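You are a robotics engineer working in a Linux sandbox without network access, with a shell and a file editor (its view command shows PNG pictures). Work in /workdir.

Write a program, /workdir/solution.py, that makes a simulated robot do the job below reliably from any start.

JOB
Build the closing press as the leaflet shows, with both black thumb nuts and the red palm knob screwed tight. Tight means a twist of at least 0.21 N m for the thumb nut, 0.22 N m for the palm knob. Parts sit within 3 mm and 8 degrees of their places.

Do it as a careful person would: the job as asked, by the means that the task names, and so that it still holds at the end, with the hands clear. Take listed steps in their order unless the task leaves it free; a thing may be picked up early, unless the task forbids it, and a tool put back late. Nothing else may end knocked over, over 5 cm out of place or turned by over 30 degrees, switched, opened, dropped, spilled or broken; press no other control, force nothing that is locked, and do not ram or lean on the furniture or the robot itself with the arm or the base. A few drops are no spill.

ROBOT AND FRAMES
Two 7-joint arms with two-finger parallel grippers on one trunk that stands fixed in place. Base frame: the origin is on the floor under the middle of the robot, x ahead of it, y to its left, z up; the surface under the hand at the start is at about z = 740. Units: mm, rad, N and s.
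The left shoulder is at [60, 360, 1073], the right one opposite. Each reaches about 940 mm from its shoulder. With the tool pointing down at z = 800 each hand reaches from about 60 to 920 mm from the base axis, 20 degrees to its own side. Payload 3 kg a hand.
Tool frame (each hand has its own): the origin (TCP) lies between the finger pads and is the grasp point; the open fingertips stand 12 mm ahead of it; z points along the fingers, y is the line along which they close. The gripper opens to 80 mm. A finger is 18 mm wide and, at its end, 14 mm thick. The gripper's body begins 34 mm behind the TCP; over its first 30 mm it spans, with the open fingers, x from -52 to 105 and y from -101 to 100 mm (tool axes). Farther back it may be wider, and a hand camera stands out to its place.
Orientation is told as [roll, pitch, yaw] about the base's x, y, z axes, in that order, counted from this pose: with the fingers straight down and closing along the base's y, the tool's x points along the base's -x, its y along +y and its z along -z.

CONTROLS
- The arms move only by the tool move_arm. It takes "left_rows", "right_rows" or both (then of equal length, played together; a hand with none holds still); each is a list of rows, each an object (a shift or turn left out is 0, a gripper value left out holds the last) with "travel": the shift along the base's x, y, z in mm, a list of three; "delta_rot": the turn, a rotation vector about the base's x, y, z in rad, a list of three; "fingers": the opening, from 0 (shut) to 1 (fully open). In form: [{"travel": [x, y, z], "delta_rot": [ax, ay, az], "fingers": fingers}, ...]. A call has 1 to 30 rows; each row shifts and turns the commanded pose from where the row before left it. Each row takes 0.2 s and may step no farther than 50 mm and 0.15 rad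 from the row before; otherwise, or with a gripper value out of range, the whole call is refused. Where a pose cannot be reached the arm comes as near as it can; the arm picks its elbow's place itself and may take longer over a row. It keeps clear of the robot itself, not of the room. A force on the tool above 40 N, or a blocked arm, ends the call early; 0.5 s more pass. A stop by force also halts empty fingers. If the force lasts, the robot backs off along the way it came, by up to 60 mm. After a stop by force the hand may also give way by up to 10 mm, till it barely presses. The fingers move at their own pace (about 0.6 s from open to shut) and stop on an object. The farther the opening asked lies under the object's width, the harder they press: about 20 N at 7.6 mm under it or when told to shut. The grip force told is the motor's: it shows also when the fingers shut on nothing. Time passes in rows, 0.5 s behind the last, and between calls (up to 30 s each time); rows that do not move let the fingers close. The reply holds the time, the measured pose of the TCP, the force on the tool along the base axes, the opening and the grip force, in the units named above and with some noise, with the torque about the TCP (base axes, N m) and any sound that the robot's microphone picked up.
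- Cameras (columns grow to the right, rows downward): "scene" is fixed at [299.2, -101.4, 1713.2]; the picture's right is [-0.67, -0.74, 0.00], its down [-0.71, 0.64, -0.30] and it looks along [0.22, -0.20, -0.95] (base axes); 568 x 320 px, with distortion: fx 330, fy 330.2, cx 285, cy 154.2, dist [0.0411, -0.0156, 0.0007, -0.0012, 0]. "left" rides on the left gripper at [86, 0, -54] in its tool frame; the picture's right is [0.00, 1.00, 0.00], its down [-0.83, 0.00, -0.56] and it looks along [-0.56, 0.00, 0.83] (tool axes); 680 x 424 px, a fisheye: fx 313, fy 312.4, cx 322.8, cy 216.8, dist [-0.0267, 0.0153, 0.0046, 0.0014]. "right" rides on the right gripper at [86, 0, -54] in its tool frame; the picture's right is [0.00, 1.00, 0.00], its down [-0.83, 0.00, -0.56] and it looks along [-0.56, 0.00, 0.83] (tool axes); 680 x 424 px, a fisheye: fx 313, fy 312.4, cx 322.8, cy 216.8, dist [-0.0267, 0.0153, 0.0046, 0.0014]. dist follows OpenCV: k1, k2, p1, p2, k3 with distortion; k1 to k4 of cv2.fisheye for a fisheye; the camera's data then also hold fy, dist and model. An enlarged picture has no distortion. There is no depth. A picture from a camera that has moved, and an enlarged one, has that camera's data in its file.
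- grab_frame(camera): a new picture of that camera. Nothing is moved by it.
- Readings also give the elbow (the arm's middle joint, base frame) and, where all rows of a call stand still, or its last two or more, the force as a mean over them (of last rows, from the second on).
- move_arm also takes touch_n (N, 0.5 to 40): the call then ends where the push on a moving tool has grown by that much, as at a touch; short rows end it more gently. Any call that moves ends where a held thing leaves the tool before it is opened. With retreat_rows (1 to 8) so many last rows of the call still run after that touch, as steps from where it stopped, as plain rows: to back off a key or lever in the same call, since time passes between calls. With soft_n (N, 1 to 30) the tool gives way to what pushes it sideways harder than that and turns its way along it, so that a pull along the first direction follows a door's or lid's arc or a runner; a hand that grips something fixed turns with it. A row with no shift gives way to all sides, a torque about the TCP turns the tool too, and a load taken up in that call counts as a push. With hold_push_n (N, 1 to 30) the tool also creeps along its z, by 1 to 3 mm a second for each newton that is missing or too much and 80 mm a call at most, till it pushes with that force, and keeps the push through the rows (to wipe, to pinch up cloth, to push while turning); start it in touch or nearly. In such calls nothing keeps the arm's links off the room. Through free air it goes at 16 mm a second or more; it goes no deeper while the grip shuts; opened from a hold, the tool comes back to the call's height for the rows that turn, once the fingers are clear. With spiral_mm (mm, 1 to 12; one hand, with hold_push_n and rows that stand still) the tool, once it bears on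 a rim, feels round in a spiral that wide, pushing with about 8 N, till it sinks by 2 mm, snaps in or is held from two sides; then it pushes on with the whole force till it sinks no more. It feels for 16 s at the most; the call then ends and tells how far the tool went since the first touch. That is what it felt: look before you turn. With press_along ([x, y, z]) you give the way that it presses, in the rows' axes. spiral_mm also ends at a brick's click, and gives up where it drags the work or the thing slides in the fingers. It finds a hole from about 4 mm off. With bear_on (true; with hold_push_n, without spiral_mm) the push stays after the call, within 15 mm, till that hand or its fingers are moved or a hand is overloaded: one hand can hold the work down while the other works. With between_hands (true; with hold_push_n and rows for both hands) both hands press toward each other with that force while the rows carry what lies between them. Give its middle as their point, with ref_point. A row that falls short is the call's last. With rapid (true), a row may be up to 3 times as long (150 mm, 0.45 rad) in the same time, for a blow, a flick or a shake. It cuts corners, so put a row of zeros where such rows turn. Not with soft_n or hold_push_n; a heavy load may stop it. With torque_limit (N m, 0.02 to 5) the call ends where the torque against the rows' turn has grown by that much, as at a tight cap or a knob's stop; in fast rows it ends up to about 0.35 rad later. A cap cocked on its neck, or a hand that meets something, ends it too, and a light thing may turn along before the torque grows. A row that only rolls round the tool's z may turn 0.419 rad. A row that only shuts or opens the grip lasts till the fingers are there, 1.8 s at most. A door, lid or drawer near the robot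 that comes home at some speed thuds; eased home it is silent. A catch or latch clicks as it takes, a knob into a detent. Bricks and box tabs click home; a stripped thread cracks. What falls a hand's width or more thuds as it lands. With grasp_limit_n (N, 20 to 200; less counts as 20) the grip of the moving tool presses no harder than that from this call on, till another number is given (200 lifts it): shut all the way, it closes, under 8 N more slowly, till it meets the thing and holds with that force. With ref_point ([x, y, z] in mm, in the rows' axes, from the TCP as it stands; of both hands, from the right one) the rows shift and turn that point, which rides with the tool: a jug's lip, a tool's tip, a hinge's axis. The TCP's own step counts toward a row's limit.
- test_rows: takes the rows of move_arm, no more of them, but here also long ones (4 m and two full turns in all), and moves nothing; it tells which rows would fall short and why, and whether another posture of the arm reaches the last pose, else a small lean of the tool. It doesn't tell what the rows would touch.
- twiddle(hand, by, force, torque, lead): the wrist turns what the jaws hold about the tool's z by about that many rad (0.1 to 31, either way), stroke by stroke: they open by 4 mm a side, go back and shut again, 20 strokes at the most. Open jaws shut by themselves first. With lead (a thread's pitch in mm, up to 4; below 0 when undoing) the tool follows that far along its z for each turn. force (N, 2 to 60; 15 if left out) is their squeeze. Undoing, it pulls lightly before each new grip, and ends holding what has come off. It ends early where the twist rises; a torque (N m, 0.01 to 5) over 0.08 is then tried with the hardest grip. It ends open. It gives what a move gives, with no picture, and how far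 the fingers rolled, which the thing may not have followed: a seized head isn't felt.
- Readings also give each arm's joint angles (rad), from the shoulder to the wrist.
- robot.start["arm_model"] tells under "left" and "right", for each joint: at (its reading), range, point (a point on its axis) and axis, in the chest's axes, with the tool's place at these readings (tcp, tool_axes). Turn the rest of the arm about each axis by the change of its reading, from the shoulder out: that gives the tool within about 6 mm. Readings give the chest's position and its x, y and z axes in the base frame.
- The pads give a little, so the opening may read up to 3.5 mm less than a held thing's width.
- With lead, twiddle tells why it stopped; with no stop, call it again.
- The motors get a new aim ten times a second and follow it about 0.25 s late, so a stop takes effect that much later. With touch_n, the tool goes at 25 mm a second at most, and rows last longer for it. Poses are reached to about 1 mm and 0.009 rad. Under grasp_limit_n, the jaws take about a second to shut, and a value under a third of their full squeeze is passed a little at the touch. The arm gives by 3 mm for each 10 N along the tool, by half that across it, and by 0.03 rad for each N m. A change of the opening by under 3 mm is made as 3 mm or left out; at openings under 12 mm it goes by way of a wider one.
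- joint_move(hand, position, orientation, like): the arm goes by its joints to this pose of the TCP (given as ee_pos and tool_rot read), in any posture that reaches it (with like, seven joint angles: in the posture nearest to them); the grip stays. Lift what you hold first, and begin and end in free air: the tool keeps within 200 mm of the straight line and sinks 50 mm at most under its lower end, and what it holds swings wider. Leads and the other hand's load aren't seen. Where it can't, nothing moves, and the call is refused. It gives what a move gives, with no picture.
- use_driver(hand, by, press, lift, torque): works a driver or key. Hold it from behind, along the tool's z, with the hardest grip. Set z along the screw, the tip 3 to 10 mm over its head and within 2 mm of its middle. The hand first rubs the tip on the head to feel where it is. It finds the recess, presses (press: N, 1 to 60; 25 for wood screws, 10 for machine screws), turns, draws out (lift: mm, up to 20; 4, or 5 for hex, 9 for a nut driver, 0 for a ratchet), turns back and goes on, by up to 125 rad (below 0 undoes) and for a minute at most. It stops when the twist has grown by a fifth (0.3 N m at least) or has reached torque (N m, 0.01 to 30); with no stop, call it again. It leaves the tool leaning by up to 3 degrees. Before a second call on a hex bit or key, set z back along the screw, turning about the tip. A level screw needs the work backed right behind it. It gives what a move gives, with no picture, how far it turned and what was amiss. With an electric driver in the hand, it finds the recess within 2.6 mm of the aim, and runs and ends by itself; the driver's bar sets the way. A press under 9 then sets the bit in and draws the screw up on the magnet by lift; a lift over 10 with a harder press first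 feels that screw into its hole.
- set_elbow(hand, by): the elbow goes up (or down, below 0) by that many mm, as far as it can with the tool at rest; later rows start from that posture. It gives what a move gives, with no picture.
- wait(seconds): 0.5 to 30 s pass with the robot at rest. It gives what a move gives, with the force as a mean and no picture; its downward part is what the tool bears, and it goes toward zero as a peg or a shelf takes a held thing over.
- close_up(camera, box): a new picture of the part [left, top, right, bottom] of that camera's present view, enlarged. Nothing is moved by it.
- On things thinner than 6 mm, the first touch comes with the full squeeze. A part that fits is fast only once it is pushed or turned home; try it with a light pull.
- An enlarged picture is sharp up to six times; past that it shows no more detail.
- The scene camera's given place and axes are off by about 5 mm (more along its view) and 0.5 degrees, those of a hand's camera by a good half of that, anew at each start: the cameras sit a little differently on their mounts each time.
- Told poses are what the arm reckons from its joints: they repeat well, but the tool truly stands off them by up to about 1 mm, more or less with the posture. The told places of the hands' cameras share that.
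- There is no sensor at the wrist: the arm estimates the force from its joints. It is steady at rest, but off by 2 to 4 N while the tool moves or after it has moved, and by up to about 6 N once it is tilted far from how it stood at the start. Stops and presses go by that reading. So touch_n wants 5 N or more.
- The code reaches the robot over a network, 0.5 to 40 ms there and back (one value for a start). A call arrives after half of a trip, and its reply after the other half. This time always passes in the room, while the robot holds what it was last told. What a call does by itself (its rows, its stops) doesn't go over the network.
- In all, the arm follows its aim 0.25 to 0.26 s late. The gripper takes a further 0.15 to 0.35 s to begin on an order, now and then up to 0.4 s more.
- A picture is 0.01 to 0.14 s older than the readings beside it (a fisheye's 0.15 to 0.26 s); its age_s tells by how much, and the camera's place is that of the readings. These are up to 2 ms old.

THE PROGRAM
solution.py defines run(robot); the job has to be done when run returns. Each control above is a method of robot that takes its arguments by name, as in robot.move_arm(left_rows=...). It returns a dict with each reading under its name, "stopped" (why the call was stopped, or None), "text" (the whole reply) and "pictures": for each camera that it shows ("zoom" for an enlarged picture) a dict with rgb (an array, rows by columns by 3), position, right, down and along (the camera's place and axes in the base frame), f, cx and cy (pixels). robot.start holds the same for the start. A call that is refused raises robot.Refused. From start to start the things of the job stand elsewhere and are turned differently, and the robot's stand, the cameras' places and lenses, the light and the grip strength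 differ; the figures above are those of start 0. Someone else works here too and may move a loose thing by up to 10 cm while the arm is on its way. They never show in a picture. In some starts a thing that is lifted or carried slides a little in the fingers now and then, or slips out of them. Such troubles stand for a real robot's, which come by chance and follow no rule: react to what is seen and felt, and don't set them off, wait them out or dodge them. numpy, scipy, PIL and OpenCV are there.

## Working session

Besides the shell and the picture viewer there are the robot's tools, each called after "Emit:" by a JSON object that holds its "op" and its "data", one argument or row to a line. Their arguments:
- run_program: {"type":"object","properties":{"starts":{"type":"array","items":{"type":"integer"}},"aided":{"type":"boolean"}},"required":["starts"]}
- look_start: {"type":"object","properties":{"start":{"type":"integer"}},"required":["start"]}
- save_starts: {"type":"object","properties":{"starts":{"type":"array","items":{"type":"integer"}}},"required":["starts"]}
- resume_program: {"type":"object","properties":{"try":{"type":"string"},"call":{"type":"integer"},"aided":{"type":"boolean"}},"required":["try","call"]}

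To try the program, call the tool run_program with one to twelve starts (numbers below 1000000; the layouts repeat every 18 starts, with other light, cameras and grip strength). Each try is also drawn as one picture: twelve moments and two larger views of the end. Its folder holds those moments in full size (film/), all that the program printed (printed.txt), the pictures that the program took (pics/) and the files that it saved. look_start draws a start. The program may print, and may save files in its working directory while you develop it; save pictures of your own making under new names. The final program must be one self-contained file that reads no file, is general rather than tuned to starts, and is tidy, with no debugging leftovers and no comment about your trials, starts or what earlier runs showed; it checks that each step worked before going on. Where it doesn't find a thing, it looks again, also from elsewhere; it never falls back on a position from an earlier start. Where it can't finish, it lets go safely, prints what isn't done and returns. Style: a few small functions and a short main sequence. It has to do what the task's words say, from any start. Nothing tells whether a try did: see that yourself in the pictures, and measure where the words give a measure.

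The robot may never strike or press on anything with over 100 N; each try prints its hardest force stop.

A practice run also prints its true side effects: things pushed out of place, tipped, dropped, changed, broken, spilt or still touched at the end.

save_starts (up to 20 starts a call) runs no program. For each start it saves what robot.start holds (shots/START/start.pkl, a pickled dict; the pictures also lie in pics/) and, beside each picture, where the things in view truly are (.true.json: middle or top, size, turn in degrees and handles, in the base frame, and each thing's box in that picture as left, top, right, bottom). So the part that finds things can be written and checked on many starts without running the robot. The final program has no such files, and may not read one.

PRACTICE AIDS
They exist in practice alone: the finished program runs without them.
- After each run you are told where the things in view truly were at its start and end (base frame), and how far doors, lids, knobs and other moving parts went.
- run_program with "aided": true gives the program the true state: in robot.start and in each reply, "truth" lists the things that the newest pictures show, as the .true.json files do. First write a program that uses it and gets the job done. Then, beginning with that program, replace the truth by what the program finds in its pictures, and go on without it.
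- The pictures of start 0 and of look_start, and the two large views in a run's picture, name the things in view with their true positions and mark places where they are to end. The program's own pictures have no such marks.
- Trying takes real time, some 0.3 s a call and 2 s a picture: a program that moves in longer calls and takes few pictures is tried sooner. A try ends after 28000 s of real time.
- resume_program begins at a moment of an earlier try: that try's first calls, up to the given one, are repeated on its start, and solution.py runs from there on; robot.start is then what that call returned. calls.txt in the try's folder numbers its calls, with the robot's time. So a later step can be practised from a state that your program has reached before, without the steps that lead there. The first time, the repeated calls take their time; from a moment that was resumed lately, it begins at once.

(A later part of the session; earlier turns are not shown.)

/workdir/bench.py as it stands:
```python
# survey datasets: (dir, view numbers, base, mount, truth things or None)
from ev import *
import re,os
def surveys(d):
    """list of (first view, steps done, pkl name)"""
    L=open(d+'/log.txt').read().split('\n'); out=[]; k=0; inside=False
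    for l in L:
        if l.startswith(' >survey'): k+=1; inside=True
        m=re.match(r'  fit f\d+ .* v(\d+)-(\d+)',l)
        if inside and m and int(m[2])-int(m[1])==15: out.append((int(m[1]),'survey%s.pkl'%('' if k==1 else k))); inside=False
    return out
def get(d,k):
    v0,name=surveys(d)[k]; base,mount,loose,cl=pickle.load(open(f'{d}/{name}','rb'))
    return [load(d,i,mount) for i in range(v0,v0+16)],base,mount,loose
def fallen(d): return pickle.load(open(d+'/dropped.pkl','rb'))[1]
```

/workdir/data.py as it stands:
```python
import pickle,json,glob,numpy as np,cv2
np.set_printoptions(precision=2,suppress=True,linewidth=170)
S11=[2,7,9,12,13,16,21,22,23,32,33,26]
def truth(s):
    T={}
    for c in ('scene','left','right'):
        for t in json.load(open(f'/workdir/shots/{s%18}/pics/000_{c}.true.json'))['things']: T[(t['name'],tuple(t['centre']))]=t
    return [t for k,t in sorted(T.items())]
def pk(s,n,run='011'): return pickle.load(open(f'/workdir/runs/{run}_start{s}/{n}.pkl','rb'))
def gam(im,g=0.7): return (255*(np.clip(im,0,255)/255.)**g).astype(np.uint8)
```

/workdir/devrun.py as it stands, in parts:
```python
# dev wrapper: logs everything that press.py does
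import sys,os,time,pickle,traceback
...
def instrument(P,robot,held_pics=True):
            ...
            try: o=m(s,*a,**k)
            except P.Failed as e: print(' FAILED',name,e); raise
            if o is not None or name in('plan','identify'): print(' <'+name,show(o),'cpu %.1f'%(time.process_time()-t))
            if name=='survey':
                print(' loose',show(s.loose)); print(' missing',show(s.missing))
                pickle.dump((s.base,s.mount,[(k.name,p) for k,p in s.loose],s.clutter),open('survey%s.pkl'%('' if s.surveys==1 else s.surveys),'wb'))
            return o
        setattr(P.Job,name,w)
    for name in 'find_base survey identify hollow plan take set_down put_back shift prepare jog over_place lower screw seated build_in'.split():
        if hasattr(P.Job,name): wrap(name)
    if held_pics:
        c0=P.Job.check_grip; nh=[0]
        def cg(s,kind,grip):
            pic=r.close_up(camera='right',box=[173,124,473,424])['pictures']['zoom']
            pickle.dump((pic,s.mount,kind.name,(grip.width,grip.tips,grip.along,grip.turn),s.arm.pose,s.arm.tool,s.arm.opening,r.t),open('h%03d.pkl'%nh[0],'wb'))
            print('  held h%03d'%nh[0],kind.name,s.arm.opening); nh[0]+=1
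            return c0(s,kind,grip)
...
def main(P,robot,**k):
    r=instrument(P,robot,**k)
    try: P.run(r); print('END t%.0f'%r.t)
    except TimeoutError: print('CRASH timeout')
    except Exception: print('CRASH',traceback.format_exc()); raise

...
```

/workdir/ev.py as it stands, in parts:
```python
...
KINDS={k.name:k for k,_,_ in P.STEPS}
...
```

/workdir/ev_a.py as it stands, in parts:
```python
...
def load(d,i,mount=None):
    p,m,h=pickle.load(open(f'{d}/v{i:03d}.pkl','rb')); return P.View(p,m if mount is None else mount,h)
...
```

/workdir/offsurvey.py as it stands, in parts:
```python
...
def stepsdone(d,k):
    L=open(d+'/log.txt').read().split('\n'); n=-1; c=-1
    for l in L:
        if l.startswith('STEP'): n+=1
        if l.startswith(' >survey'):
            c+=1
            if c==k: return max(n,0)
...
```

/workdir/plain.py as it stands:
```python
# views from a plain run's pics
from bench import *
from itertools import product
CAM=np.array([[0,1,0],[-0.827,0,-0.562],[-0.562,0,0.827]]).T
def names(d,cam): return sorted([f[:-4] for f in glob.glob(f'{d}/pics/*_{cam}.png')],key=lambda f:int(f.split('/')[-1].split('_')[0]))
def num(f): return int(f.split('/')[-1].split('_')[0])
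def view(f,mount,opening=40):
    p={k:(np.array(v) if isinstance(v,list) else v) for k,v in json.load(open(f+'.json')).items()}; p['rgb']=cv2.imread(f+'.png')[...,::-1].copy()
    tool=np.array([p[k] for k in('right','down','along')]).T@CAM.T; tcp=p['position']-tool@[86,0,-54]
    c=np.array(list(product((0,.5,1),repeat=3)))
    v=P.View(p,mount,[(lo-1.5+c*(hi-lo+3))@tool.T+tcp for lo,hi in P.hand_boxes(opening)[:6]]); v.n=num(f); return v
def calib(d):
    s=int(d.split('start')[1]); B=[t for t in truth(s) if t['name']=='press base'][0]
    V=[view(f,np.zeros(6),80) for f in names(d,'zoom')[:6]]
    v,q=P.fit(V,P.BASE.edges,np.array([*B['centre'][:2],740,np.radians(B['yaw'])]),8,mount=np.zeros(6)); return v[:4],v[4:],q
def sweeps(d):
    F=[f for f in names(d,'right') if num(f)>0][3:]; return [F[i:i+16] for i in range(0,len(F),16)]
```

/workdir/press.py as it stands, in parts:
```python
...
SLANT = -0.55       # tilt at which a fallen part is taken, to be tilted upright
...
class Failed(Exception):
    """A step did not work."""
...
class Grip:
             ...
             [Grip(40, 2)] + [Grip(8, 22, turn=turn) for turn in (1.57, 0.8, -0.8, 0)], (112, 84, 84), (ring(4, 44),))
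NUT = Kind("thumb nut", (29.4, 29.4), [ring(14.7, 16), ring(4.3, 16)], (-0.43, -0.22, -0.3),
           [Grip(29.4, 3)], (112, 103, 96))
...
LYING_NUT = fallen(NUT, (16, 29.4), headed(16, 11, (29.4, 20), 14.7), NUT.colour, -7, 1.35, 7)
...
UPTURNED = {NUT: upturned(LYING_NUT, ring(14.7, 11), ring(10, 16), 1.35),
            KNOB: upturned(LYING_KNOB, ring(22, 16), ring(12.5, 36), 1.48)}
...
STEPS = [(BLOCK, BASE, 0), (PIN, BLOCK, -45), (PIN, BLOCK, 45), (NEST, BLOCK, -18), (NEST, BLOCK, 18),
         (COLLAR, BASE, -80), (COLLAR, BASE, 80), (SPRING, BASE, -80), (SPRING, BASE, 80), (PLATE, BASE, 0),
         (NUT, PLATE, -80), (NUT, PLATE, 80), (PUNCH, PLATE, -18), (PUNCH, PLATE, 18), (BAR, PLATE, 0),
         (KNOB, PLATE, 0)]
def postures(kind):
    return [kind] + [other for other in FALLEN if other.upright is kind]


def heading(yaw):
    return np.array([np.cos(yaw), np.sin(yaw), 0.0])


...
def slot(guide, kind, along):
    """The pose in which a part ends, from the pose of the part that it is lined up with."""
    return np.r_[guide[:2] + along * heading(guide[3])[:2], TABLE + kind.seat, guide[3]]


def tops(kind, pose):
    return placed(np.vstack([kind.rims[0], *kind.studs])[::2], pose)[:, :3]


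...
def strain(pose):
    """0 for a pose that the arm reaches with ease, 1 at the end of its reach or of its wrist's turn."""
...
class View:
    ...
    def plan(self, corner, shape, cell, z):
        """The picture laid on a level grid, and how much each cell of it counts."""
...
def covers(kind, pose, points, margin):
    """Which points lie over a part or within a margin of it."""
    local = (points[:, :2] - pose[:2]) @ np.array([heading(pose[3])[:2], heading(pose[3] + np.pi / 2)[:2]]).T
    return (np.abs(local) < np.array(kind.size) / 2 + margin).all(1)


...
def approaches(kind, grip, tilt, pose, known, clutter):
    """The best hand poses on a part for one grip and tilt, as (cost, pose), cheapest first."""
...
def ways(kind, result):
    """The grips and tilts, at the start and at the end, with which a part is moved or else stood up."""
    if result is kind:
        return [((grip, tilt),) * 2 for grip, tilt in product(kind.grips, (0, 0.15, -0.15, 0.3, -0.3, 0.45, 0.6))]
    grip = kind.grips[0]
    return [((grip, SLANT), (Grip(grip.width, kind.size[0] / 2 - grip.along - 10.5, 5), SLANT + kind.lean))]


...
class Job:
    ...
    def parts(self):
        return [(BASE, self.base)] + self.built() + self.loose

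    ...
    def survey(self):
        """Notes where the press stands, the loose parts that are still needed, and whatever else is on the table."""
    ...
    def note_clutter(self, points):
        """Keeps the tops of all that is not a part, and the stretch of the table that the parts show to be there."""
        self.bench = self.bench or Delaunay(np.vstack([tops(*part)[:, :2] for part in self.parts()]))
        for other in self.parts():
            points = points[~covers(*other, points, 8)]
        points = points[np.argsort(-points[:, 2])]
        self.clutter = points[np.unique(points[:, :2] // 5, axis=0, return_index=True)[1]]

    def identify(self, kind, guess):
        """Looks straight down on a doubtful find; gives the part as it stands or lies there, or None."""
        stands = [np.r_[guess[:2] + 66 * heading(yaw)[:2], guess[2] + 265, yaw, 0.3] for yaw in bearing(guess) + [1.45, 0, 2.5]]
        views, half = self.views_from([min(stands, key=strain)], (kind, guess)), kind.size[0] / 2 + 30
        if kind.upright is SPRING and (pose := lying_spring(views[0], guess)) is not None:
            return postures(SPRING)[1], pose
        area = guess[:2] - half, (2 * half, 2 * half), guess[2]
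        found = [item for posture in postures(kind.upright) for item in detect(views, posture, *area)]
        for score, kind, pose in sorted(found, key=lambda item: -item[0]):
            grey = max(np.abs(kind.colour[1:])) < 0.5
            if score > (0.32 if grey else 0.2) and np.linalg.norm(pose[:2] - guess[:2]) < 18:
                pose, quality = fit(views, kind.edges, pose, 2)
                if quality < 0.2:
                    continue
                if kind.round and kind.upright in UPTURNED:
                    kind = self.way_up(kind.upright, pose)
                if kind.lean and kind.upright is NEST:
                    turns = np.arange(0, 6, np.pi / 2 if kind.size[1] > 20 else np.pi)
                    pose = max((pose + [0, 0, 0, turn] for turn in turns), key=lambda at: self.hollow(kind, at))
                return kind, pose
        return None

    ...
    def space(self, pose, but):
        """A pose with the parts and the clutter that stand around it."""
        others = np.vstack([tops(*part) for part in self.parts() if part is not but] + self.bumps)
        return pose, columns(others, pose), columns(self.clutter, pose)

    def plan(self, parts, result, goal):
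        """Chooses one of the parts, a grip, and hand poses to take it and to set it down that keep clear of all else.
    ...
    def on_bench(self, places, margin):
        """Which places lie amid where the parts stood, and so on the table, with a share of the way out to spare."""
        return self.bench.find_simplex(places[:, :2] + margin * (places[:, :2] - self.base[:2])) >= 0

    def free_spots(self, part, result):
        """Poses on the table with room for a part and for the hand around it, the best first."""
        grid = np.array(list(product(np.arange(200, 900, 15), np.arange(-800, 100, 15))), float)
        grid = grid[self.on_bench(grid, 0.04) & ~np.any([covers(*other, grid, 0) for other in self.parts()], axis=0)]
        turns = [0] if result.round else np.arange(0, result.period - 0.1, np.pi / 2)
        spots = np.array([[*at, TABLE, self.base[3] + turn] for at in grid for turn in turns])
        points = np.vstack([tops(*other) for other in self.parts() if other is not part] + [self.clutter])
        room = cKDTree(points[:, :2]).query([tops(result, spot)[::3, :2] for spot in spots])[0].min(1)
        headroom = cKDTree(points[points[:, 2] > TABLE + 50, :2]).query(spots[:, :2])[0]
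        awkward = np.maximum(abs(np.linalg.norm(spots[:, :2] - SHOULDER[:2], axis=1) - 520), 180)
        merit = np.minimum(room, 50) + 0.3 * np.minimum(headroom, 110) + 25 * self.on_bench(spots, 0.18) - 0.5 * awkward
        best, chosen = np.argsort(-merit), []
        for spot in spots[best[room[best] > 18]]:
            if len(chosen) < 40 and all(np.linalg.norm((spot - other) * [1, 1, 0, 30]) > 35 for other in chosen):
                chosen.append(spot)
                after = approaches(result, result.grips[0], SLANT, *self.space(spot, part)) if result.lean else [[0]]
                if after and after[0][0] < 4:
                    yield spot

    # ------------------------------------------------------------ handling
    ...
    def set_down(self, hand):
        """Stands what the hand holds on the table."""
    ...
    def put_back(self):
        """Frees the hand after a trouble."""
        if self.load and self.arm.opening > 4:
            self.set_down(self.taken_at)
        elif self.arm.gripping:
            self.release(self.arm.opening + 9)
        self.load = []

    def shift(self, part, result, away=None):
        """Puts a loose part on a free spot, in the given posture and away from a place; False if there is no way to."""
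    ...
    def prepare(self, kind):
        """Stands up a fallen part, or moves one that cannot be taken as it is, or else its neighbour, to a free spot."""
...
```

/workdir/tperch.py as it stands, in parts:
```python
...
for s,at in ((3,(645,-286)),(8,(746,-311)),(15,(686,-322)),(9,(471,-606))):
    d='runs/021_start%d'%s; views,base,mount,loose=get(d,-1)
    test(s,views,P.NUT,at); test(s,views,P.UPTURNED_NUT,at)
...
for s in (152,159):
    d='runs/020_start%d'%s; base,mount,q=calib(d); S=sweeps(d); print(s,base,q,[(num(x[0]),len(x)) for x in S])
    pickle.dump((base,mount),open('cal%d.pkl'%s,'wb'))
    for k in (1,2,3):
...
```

```bash
cd /workdir && export OMP_NUM_THREADS=1; python - <<'E'
s=open('press.py').read()
def rep(a,b):
    global s
    assert s.count(a)==1,(s.count(a),a)
    s=s.replace(a,b)
rep('''                if quality < 0.2:
                    continue
                if kind.round and kind.upright in UPTURNED:
''','''                either_way = kind.round and kind.upright in UPTURNED
                if quality < (0.45 if either_way else 0.2):
                    continue
                if either_way:
''')
open('press.py','w').write(s)
E
cat > traised.py <<'E'
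from plain import *
from offsurvey0 import stepsdone
import time
def go(tag,views,base,done,loose):
    j=P.Job.__new__(P.Job); j.base=base.copy(); j.bench=None; j.done=P.STEPS[:done]; j.sweep=lambda:views; j.surveys=2; j.clutter=np.zeros((0,3))
    asked=[]; S={}
    a0=P.Job.accept
    def accept(v,found):
        for sc,k,p in found: S[(k.name,tuple(p))]=sc
        a0(j,v,found)
    def identify(kind,pose):
        ok=[n for n,p in loose if n.endswith(kind.upright.name) and np.hypot(*(p[:2]-pose[:2]))<8 and abs(p[2]-pose[2])<4]
        asked.append('%s%s %.2f z%.0f'%('+' if ok else '-',kind.name.replace(' ','_'),S[(kind.name,tuple(pose))],pose[2]-740)); return (kind,pose) if ok else None
    j.accept=accept; j.identify=identify; t=time.time(); j.survey()
    print(tag,'done',done,'missing',[m.name for m in j.missing],'raised',[(k.name,p[:3].round()) for k,p in j.loose if p[2]>745],'%.0fs'%(time.time()-t),'asked',len(asked),'; '.join(asked[:14]),flush=True)
if sys.argv[1]=='a':
    for s,at in ((3,(645,-286,752)),(8,(746,-311,752)),(15,(686,-322,752)),(9,(471,-606,750))):
        views,base,mount,loose=get('runs/021_start%d'%s,-1); go(s,views,base,0,loose+[('thumb nut',np.array(at))])
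    for s,k,L in ((152,1,[('thumb nut',np.array([539,-517,750]))]),(159,2,[('thumb nut',np.array([581,-505,740]))]),(159,3,[])):
        base,mount=pickle.load(open('cal%d.pkl'%s,'rb')); T=[(t['name'],np.array([*t['centre'][:2],740])) for t in truth(s)]
        go(s,[view(f,mount) for f in sweeps('runs/020_start%d'%s)[k]],base,11,L+[t for t in T if t[0]!='thumb nut'])
else:
    for d in sorted(glob.glob('runs/01[478]_start*')):
        try: n=len(surveys(d))
        except: continue
        txt=open(d+'/log.txt').read().split('\n'); M=[l for l in txt if l.startswith(' missing')]; seen=set()
        for k in range(1,min(n,len(M))):
            if M[k]==' missing ()' or (M[k],stepsdone(d,k)) in seen: continue
            seen.add((M[k],stepsdone(d,k)))
            try: views,base,mount,loose=get(d,k)
            except Exception as e: continue
            go('%s/%d %s'%(d[5:],k,M[k]),views,base,stepsdone(d,k),loose)
E
sed -n '1,9p' offsurvey.py > offsurvey0.py; sed -n 10,10p offsurvey.py >> offsurvey0.py; python -c "import offsurvey0" && (timeout 550 python traised.py b > tb.txt 2>&1 & timeout 550 python traised.py a; wait; cat tb.txt | cut -c1-420)
```

```text
3 done 0 missing [] raised [('thumb nut', array([ 644., -287.,  752.]))] 55s asked 6 +palm_knob 0.57 z0; +locating_pin 0.37 z0; +return_spring 0.36 z0; +locating_pin 0.34 z0; +thumb_nut 0.18 z0; +thumb_nut 0.25 z12
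8 done 0 missing [] raised [('thumb nut', array([ 746., -313.,  752.]))] 53s asked 3 +palm_knob 0.63 z0; +thumb_nut 0.56 z0; +thumb_nut 0.32 z12
15 done 0 missing [] raised [('thumb nut', array([ 686., -322.,  752.]))] 53s asked 3 +palm_knob 0.53 z0; +thumb_nut 0.51 z0; +thumb_nut 0.31 z12
9 done 0 missing [] raised [('thumb nut', array([ 470., -607.,  750.]))] 57s asked 4 +keeper_bar 0.24 z0; +palm_knob 0.60 z0; +thumb_nut 0.48 z0; +thumb_nut 0.48 z10
152 done 11 missing ['palm knob'] raised [('thumb nut', array([ 539., -517.,  750.]))] 42s asked 12 +keeper_bar 0.29 z0; -palm_knob 0.59 z0; -fallen_palm_knob 0.31 z0; -fallen_palm_knob 0.24 z0; -fallen_palm_knob 0.23 z0; -fallen_palm_knob 0.23 z0; -upturned_palm_knob 0.20 z0; -fallen_palm_knob 0.20 z0; -fallen_palm_knob 0.18 z0; -fallen_palm_knob 0.16 z0; -upturned_thumb_nut 0.11 z0; +thumb_nut 0.50 z10
159 done 11 missing ['palm knob'] raised [] 34s asked 12 -palm_knob 0.51 z0; +thumb_nut 0.38 z0; +punch 0.30 z0; -fallen_palm_knob 0.29 z0; -fallen_palm_knob 0.25 z0; -upturned_palm_knob 0.22 z0; -fallen_palm_knob 0.21 z0; -fallen_palm_knob 0.20 z0; -fallen_palm_knob 0.19 z0; -fallen_palm_knob 0.18 z0; -fallen_palm_knob 0.17 z0; -fallen_palm_knob 0.16 z0
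159 done 11 missing ['thumb nut', 'palm knob'] raised [] 37s asked 13 -palm_knob 0.50 z0; -fallen_palm_knob 0.28 z0; -fallen_palm_knob 0.23 z0; -upturned_palm_knob 0.22 z0; -fallen_palm_knob 0.21 z0; -fallen_palm_knob 0.19 z0; -fallen_palm_knob 0.19 z0; -fallen_palm_knob 0.17 z0; -fallen_palm_knob 0.15 z0; -fallen_palm_knob 0.11 z0; -upturned_thumb_nut 0.10 z0; -fallen_thumb_nut 0.10 z0; -fallen_thumb_nut 0.10 z0
017_start109/1  missing (thumb nut) done 10 missing ['thumb nut'] raised [] 33s asked 2 +palm_knob 0.50 z0; +thumb_nut 0.48 z0
017_start121/2  missing (thumb nut) done 10 missing ['thumb nut'] raised [] 34s asked 8 +palm_knob 0.60 z0; +thumb_nut 0.55 z0; -punch 0.20 z0; -punch 0.19 z0; +fallen_punch 0.19 z0; -upturned_thumb_nut 0.12 z0; -fallen_thumb_nut 0.11 z0; -thumb_nut 0.11 z0
017_start121/9  missing (punch) done 12 missing [] raised [] 24s asked 3 +palm_knob 0.64 z0; +fallen_punch 0.20 z0; +fallen_punch 0.19 z0
017_start121/13  missing (palm knob) done 13 missing ['punch', 'palm knob'] raised [] 34s asked 29 -punch 0.18 z0; -punch 0.16 z0; -punch 0.16 z0; -fallen_punch 0.14 z0; -fallen_punch 0.14 z0; -punch 0.13 z0; -fallen_punch 0.13 z0; -fallen_punch 0.13 z0; -fallen_punch 0.13 z0; -fallen_punch 0.13 z0; -fallen_punch 0.12 z0; -fallen_punch 0.12 z0; -punch 0.12 z0; -fallen_punch 0.12 z0
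017_start121/17  missing (keeper bar palm knob) done 13 missing ['punch', 'keeper bar', 'palm knob'] raised [] 36s asked 32 -keeper_bar 0.37 z0; -keeper_bar 0.17 z0; -keeper_bar 0.16 z0; -keeper_bar 0.12 z0; -keeper_bar 0.12 z0; -punch 0.17 z0; -fallen_punch 0.15 z0; -fallen_punch 0.14 z0; -punch 0.13 z0; -fallen_punch 0.13 z0; -punch 0.13 z0; -punch 0.13 z0; -fallen_punch 0.13 z0; -fallen_punch 0.12 z0
017_start125/10  missing (thumb nut) done 10 missing ['thumb nut'] raised [] 33s asked 3 +palm_knob 0.58 z0; +thumb_nut 0.45 z0; +punch 0.31 z0
017_start125/11  missing (thumb nut) done 11 missing ['thumb nut'] raised [] 34s asked 2 +palm_knob 0.53 z0; -fallen_thumb_nut 0.11 z0
017_start127/1  missing (thumb nut) done 10 missing ['thumb nut'] raised [] 33s asked 3 +palm_knob 0.59 z0; +thumb_nut 0.49 z0; -upturned_thumb_nut 0.10 z0
017_start54/6  missing (thumb nut) done 10 missing ['thumb nut'] raised [] 32s asked 5 +palm_knob 0.60 z0; +thumb_nut 0.52 z0; -upturned_thumb_nut 0.13 z0; -thumb_nut 0.12 z0; -fallen_thumb_nut 0.11 z0
017_start58/1  missing (thumb nut) done 10 missing ['thumb nut'] raised [] 32s asked 3 +palm_knob 0.61 z0; +thumb_nut 0.56 z0; -upturned_thumb_nut 0.11 z0
017_start60/1  missing (thumb nut) done 10 missing ['thumb nut'] raised [] 30s asked 3 +palm_knob 0.61 z0; +thumb_nut 0.42 z0; -upturned_thumb_nut 0.11 z0
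018_start122/3  missing (palm knob) done 15 missing ['palm knob'] raised [] 21s asked 0 
018_start123/2  missing (locating pin) done 2 missing ['locating pin'] raised [] 48s asked 3 +thumb_nut 0.51 z0; +palm_knob 0.48 z0; +thumb_nut 0.47 z0
018_start128/1  missing (die block) done 0 missing [] raised [] 44s asked 3 +thumb_nut 0.54 z0; +thumb_nut 0.53 z0; +palm_knob 0.43 z0
```

```bash
cd /workdir && export OMP_NUM_THREADS=1; cat > simup.py <<'E'
# offline: can late-stage fallen nuts and knobs be turned upright?
from ev import *
import time,os
class A:
    def reaches(s,*p): return True
    def unwind(s): pass
CL={}
for d in sorted(glob.glob('runs/01[2-4]*/survey.pkl')+glob.glob('runs/01[56]*/survey.pkl')): CL[int(d.split('start')[1].split('/')[0])%18]=pickle.load(open(d,'rb'))
for s0 in map(int,sys.argv[1:]):
    rng=np.random.default_rng(s0); s=s0%18; res=[]; t0=time.time()
    for i,fk in ((11,P.UPTURNED[P.NUT]),(11,P.LYING_NUT),(15,P.UPTURNED[P.KNOB]),(15,P.postures(P.KNOB)[1+s0%2])):
        j=P.Job.__new__(P.Job); j.arm=A(); j.done=[]; j.attempt=1; T=truth(s)
        ps=lambda t:np.array([*t['centre'][:2],740,np.radians(t['yaw'])])
        j.base=ps([t for t in T if t['name']=='press base'][0]); j.loose=[(KINDS[t['name']],ps(t)) for t in T if t['name'] in KINDS]
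        j.clutter=CL[s][3]; j.loose+=[(P.KNOB,p) for n,p in CL[s][2] if n=='palm knob']
        j.bench=None; j.bumps=[]; j.note_clutter(j.clutter.copy()); out=[]
        for k,_,_ in P.STEPS[:i]:
            c=[p for p in j.loose if p[0] is k]; c=c[rng.integers(len(c))]; j.loose=[o for o in j.loose if o is not c]
        j.done=P.STEPS[:i]; k,g,al=P.STEPS[i]
        def take(part,grip,hand): j.loose=[o for o in j.loose if o is not part]; out.append('%s%.1f'%(part[0].name[0].upper(),P.strain(hand))); return grip
        j.take=take; j.set_down=lambda h:out.append('>%.1f'%P.strain(h)); j.identify=lambda k,p:(k,p+np.r_[rng.normal(0,3,2),0,rng.normal(0,.1)])
        part=[p for p in j.loose if p[0] is k][0]; j.loose=[o for o in j.loose if o is not part]
        for _ in range(100):
            pose=part[1]+np.r_[rng.normal(0,25,2),0,rng.uniform(0,6.3)]
            if not P.covers(fk,pose,np.vstack([P.tops(*o) for o in j.parts()]+[j.clutter]),3).any() and not P.covers(P.BASE,j.base,pose[None],0)[0]: break
        j.loose.append((fk,pose)); goal=P.slot(j.base,k,al)+[0,0,k.let_go-k.seat,0]
        try:
            for _ in range(5):
                if j.plan([p for p in j.loose if p[0] is k],k,goal): break
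                j.prepare(k)
            else: out.append(' LOOP')
        except P.Failed as e: out.append(' FAIL %s'%pose.round(1))
        res.append(''.join(out))
    print(s0,'%.0fs'%(time.time()-t0),' | '.join(res),flush=True)
E
timeout 560 python simup.py $(seq 0 8) > sa.txt & timeout 560 python simup.py $(seq 9 17) > sb.txt; wait; cat sa.txt sb.txt
```

```text
0 8s U0.0>0.0F0.0>0.0 | F0.5>0.0 | U0.0>0.0F0.0>0.0 | F0.0>0.0F0.0>0.0
1 6s U0.0>0.0F0.0>0.0 | F0.0>0.0 | U0.0>0.0F0.0>0.0 | F0.0>0.0F0.0>0.0
2 52s U0.0>0.1U0.0>0.0U0.0>0.0U0.0>0.0U0.0>0.0 LOOP | F0.0>0.0F0.0>0.6 | U0.0>0.0U0.0>0.0U0.0>0.0U0.0>0.0U0.0>0.0 LOOP |  FAIL [ 204.7 -445.2  740.     4. ]
3 23s U0.0>0.0U0.0>0.0U0.0>0.0U0.0>0.0U0.0>0.0 LOOP | F0.0>0.0 | U0.0>0.0F0.0>0.0F0.0>0.0 | F0.0>0.0F0.0>0.0
4 8s U0.0>0.0F0.0>0.0 | F0.3>0.0F0.0>0.0 | U0.0>0.0F0.0>0.0 | F0.0>0.0
5 7s U0.0>0.0F0.0>0.0 | F0.0>0.0 | U0.0>0.0F0.2>0.0 | F0.0>0.0F0.4>0.0
6 7s U0.0>0.0F0.3>0.0 | F0.1>0.0 | U0.0>0.0F0.0>0.0 | F0.0>0.0F0.0>0.0
7 5s U0.0>0.0F0.5>0.0 | F0.2>0.0F0.0>0.0 | U0.0>0.0F0.0>0.0 | F0.3>0.0F0.0>0.0
8 26s U0.0>0.0U0.0>0.0U0.0>0.0U0.0>0.0U0.0>0.0 LOOP | F0.0>0.0F0.9>0.5 | U0.0>0.0F0.8>0.3 | F0.0>0.0F0.9>0.0
9 6s U0.0>0.0F0.8>0.0 | F0.0>0.0F0.0>0.0 | U0.0>0.0F0.0>0.0 | F0.0>0.0
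10 12s U0.0>1.1F0.0>0.0 | F0.0>0.0 | U0.0>0.8F0.0>0.0 | F0.4>0.0
11 14s U0.0>0.0F0.0>0.0 | F0.0>0.0F0.3>0.0 | U0.0>0.0F0.0>0.0 | F0.2>0.0
12 10s U0.8>0.0F0.0>0.0 | F0.0>0.2 | U0.0>0.0F0.4>0.0 | F0.9>0.0
13 5s U0.0>0.0F0.0>0.0 | F1.1>0.0F0.0>0.0 | U0.0>0.0F0.3>0.0 | F0.6>0.0
14 8s U0.3>0.0F0.0>0.0 | F0.3>0.0F0.1>0.0 | U0.0>0.0F0.4>0.0 | F0.3>0.0
15 9s U0.0>0.0F0.7>0.0 | F0.0>0.0F0.0>0.0 | U0.0>0.0F0.0>0.0F0.0>0.0 | F0.0>0.0F0.0>0.0
16 18s U0.0>0.0U0.0>0.0U0.0>0.0U0.0>0.0U0.0>0.0 LOOP | F0.0>0.0F0.0>0.0 | U0.0>0.0F0.0>0.0F0.0>0.0 | F0.2>0.0F0.0>0.0
17 9s U0.0>0.0F0.7>0.0 | F0.0>0.0 | U0.1>0.0F0.8>0.0 | F0.0>0.0
```

```bash
cd /workdir && export OMP_NUM_THREADS=1; cat > simdbg.py <<'E'
from ev import *
from itertools import product
CL={}
for d in sorted(glob.glob('runs/01[2-4]*/survey.pkl')+glob.glob('runs/01[56]*/survey.pkl')): CL[int(d.split('start')[1].split('/')[0])%18]=pickle.load(open(d,'rb'))
ims=[]
for s in (2,3,8,16):
    j=P.Job.__new__(P.Job); j.done=[]; j.attempt=1; T=truth(s)
    ps=lambda t:np.array([*t['centre'][:2],740,np.radians(t['yaw'])])
    j.base=ps([t for t in T if t['name']=='press base'][0]); j.loose=[(KINDS[t['name']],ps(t)) for t in T if t['name'] in KINDS]
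    j.clutter=CL[s][3]; j.loose+=[(P.KNOB,p) for n,p in CL[s][2] if n=='palm knob']
    j.bench=None; j.bumps=[]; j.note_clutter(j.clutter.copy())
    for k,_,_ in P.STEPS[:11]:
        c=[p for p in j.loose if p[0] is k][0]; j.loose=[o for o in j.loose if o is not c]
    j.done=P.STEPS[:11]; part=[p for p in j.loose if p[0] is P.NUT][0]
    im=np.zeros((450,380,3),np.uint8); px=lambda q:(int((q[0]-150)/2),int((100-q[1])/2))
    for q in j.clutter: cv2.circle(im,px(q),1,(90,90,90),-1)
    for o in j.parts():
        for q in P.tops(*o): cv2.circle(im,px(q),0,(255,255,255),-1)
    for a,b in j.bench.convex_hull: cv2.line(im,px(j.bench.points[a]),px(j.bench.points[b]),(200,100,0),1)
    (g,t),last=P.ways(P.UPTURNED[P.NUT],P.LYING_NUT)[0]
    for x,y,turn in product(range(200,900,30),range(-800,100,30),np.arange(0,6.2,np.pi/4)):
        sp=np.array([x,y,740,turn])
        if not j.on_bench(sp[None],0.04)[0] or any(P.covers(*o,sp[None],20)[0] for o in j.parts() if o is not part): continue
        spc=j.space(sp,part); a=P.approaches(P.LYING_NUT,*last,*spc); b=P.approaches(P.LYING_NUT,P.LYING_NUT.grips[0],-0.55,*spc) if a else []
        if a and b and a[0][0]<6 and b[0][0]<4: cv2.line(im,px(sp),px(sp[:3]+14*P.heading(turn)),(0,255,0),1)
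    for sp in j.free_spots(part,P.LYING_NUT): cv2.line(im,px(sp),px(sp[:3]+14*P.heading(sp[3])),(0,0,255),1)
    ims.append(im)
cv2.imwrite('pics/t.png',np.hstack(ims))
E
time python simdbg.py
```

```text
real	0m34.549s
user	0m32.741s
sys	0m1.552s
```

View /workdir/pics/t.png

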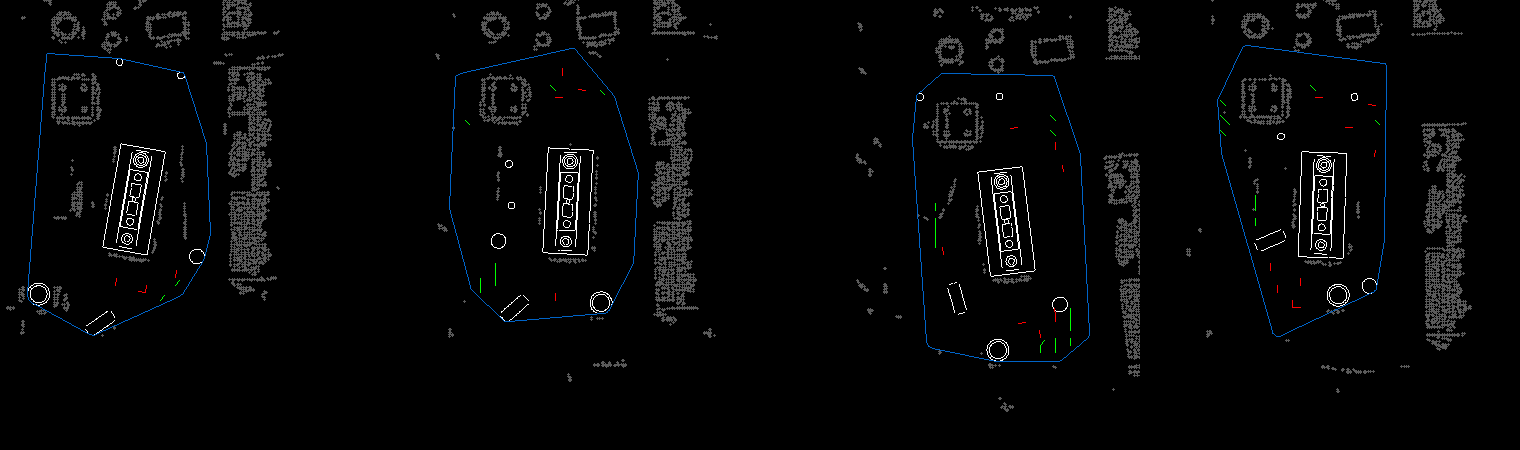

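```bash
cd /workdir && export OMP_NUM_THREADS=1; python - <<'E'
s=open('press.py').read()
def rep(a,b):
    global s
    assert s.count(a)==1,(s.count(a),a)
    s=s.replace(a,b)
rep('''            if len(chosen) < 40 and all(np.linalg.norm((spot - other) * [1, 1, 0, 30]) > 35 for other in chosen):
                chosen.append(spot)
                after = approaches(result, result.grips[0], SLANT, *self.space(spot, part)) if result.lean else [[0]]
                if after and after[0][0] < 4:
                    yield spot
''','''            if len(chosen) < 25 * len(turns) + 15 and all(np.linalg.norm((spot - at) * [1, 1, 0, 50]) > 35 for at in chosen):
                chosen.append(spot)
        if not result.lean:
            return chosen
        after = [approaches(result, result.grips[0], SLANT, *self.space(spot, part)) for spot in chosen]
        handy = [spot for spot, found in zip(chosen, after) if found and found[0][0] < 4]
        return handy if result is part[0] else handy + chosen
''')
rep('''"""Poses on the table with room for a part and for the hand around it, the best first."""''','''"""Poses on the table with room for a part and for the hand around it, the best first.

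        A part that is still to be turned is put, if possible, where the slanted hand can take it."""''')
rep("np.arange(0, result.period - 0.1, np.pi / 2)","np.arange(0, result.period - 0.1, np.pi / (4 if result.lean else 2))")
rep('''        for _ in range(5):
            if plan := self.plan''','''        for _ in range(7):
            if plan := self.plan''')
open('press.py','w').write(s)
E
sed -i 's/for _ in range(5)/for _ in range(7)/' simup.py simplan.py
timeout 560 python simup.py 2 3 8 16 20 21 26 34 38 39 0 1 4 5 > sa.txt & timeout 560 python simup.py 56 57 44 52 10 12 13 14 15 17 6 7 9 11 > sb.txt; wait; cat sa.txt sb.txt
```

```text
2 26s U0.0>0.0F0.4>0.6 | F0.0>0.0F0.0>0.0 | U0.1>0.0F0.0>0.0F0.0>0.0 | F1.1>0.0F0.4>0.0
3 26s U0.0>0.0F0.0>0.0F0.0>0.0 | F0.0>0.0F0.0>0.0 | U0.0>0.0F0.7>0.0 | F0.0>0.0F0.7>0.0
8 16s U0.0>0.3F0.0>0.0 | F0.0>0.0F1.1>0.0 | U0.3>0.0F0.0>0.3 | F0.1>0.0F0.4>0.0
16 17s U0.0>0.0F0.0>0.0 | F0.8>0.0 | U0.0>0.0F0.0>0.0F0.4>0.0 | F0.0>0.4F0.3>0.0
20 25s U0.0>0.0F0.5>0.0F0.0>0.0 | F0.0>0.6 | U0.0>0.0F0.0>0.0F0.7>0.0 |  FAIL [ 195.3 -446.1  740.     1.8]
21 17s U0.0>0.0F0.0>0.0F0.0>0.0 | F1.2>0.0 | U0.0>0.0F0.0>0.0 | F0.4>0.0
26 24s U0.0>0.2F0.4>0.0F0.8>0.4 | F1.1>0.0 | U0.0>0.0F0.0>0.0 | F0.0>0.0F1.2>0.0
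34 20s U0.0>0.0F0.8>0.0 | F0.0>0.0F1.1>0.0 | U0.0>0.0F0.0>0.0 | F0.0>0.1F0.7>0.0
38 22s U0.0>0.0F0.7>0.6 | F0.3>0.6 | U0.7>0.0F0.0>0.0F0.0>0.0 | F0.9>0.0
39 20s U0.0>0.0F0.0>0.0 | F0.0>0.0F0.0>0.0 | U0.0>0.0F0.0>0.0F0.0>0.0 | F0.0>0.0F0.0>0.0
0 16s U0.0>0.0F0.0>0.0 | F0.5>0.0 | U0.0>0.0F0.4>0.0 | F0.0>0.0F0.0>0.0
1 13s U0.0>0.0F0.0>0.0 | F0.0>0.0 | U0.0>0.0F0.0>0.0 | F0.0>0.0F0.0>0.0
4 13s U0.0>0.0F0.5>0.0 | F0.3>0.0F0.0>0.0 | U0.0>0.0F0.0>0.0 | F0.0>0.0
5 14s U0.0>0.0F0.0>0.0 | F0.0>0.0 | U0.0>0.0F0.0>0.0 | F0.0>0.0F0.0>0.0
56 27s U0.1>0.0F0.2>0.0F0.0>0.0 | F0.0>0.0F0.0>0.0 | U0.0>0.0F0.0>0.0F0.0>0.0 | F0.9>0.0
57 21s U0.0>0.0F0.0>0.0 | F0.0>0.0F0.0>0.0 | U0.0>0.0F0.0>0.0F0.0>0.0 | F0.0>0.0F0.0>0.0F0.0>0.0
44 11s U0.0>0.3F0.6>0.4 | F0.0>0.0 | U0.0>0.4F0.4>0.0 | F0.3>0.0
52 17s U0.0>0.0F0.0>0.0 | F0.0>0.0 | U0.0>0.0F0.0>0.0 | F0.0>0.0
10 12s U0.0>0.0F0.0>0.0 | F0.0>0.0 | U0.0>0.0F0.0>0.0 | F0.4>0.0
12 15s U0.8>0.0F0.7>0.2 | F0.0>0.2 | U0.0>0.4F0.1>0.0 | F0.9>0.0
13 10s U0.0>0.0F0.0>0.0 | F0.4>0.0F0.0>0.0 | U0.0>0.0F0.0>0.0 | F0.6>0.0
14 15s U0.3>0.0F0.4>0.0 | F0.3>0.0F0.2>0.0 | U0.0>0.0F0.0>0.0 | F0.3>0.0
15 16s U0.0>0.0F0.0>0.0F1.0>0.0 | F1.2>0.0 | U0.0>0.1F0.0>0.0 | F0.0>0.4F0.0>0.0
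17 13s U0.0>0.0F0.7>0.0 | F0.0>0.0 | U0.1>0.0F0.6>0.0 | F0.0>0.0
6 20s U0.0>0.0F0.1>0.0 | F0.1>0.0 | U0.0>0.0F0.0>0.5F0.2>0.0 | F0.0>0.0F0.0>0.0
7 17s U0.0>0.0F0.0>0.0 | F0.2>0.0F0.2>0.0 | U0.0>0.0F0.1>0.0 | F0.3>0.0F0.0>0.0F0.4>0.0
9 13s U0.0>0.0F0.0>0.0 | F0.0>0.0F0.0>0.0 | U0.0>0.0F1.2>0.0 | F0.0>0.0
11 22s U0.0>0.0F0.0>0.0 | F0.0>0.0F0.0>0.0 | U0.0>0.0F0.0>0.0 | F0.2>0.0
```

```bash
cd /workdir && sed -i 's/>4200/>5400/' devrun.py && sed -i "s/'find_base survey identify hollow/'find_base survey identify way_up hollow/" devrun.py && cat > sol_stage.py <<'E'
# dev: the whole job, with parts put into awkward postures first
import sys,os; sys.path.insert(0,'/workdir'); sys.dont_write_bytecode=True
import press as P, devrun, numpy as np, copy
S=int(os.getcwd().split('start')[-1].split('/')[0])
PLAN={162:{10:'up',15:'up'},163:{10:'bar',15:'lean'},164:{10:'up',15:'up'},165:{10:'up',15:'side'},166:{12:'base',15:'up'},170:{10:'up',15:'lean'},167:{3:'plate',10:'side',15:'lean'},169:{10:'up',12:'bar',15:'up'}}
def turn(job,make,result):
    for _ in range(3):
        part=job.loose.pop(); job.loose.append(make(part))
        if job.shift(job.loose[-1],result): return
        if not job.shift(job.loose[-1],job.loose[-1][0]): break
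    raise P.Failed('no turn')
def stage(job,kind,mode):
    part=[p for p in job.loose if p[0] is kind][0]
    if mode in('bar','plate','base'):
        fk,fp=[p for p in job.parts() if p[0] is {'bar':P.BAR,'plate':P.PLATE,'base':P.BASE}[mode]][0]
        for part in [p for p in job.loose if p[0] is kind]:
            for a,b in {'bar':[(18,0),(-18,0)],'plate':[(52,0),(-52,0)],'base':[(95,36),(95,-36),(-95,36),(-95,-36)]}[mode]:
                goal=fp+np.r_[(a*P.heading(fp[3])+b*P.heading(fp[3]+np.pi/2))[:2],fk.top,0]
                if plan:=job.plan([part],kind,goal):
                    job.take(*plan[:3]); job.set_down(plan[3]); print('STAGED',mode,goal); return
        raise P.Failed('no perch')
    job.loose=[o for o in job.loose if o is not part]+[part]
    k=copy.copy(kind); k.lean=0.95 if mode=='lean' else 1.35 if kind is P.NUT else 1.55; k.grips=[P.Grip(kind.size[0],3 if kind is P.NUT else 14,-2)]
    lying=P.LYING_NUT if kind is P.NUT else P.LYING_KNOB
    turn(job,lambda p:(k,p[1]),lying); print('STAGED side',job.loose[-1][0].name,job.loose[-1][0].size,job.loose[-1][1])
    if mode!='up': return
    def rev(p):
        r=copy.copy(p[0]); r.lean=1.4; r.grips=[P.Grip(r.size[1],7,-3 if kind is P.NUT else 3)]+p[0].grips[1:]
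        return r,p[1]+[0,0,0,np.pi]
    turn(job,rev,P.UPTURNED[kind]); print('STAGED up',job.loose[-1][0].name,job.loose[-1][1])
def run(robot):
    b0=P.Job.build_in; todo=dict(PLAN.get(S,{}))
    def build_in(job,kind,guide,along):
        if mode:=todo.pop(len(job.done),None):
            job.survey()
            try: stage(job,kind,mode)
            except (P.Failed,IndexError) as e: print('HARNESS',e); job.put_back()
            job.survey()
        return b0(job,kind,guide,along)
    P.Job.build_in=build_in
    devrun.main(P,robot,held_pics=False)
E
cp sol_stage.py solution.py; python -c "import solution" 2>&1 | tail -1; python -m pyflakes press.py 2>&1 | head
```

```text
ValueError: invalid literal for int() with base 10: ''
python3.13: No module named pyflakes
```

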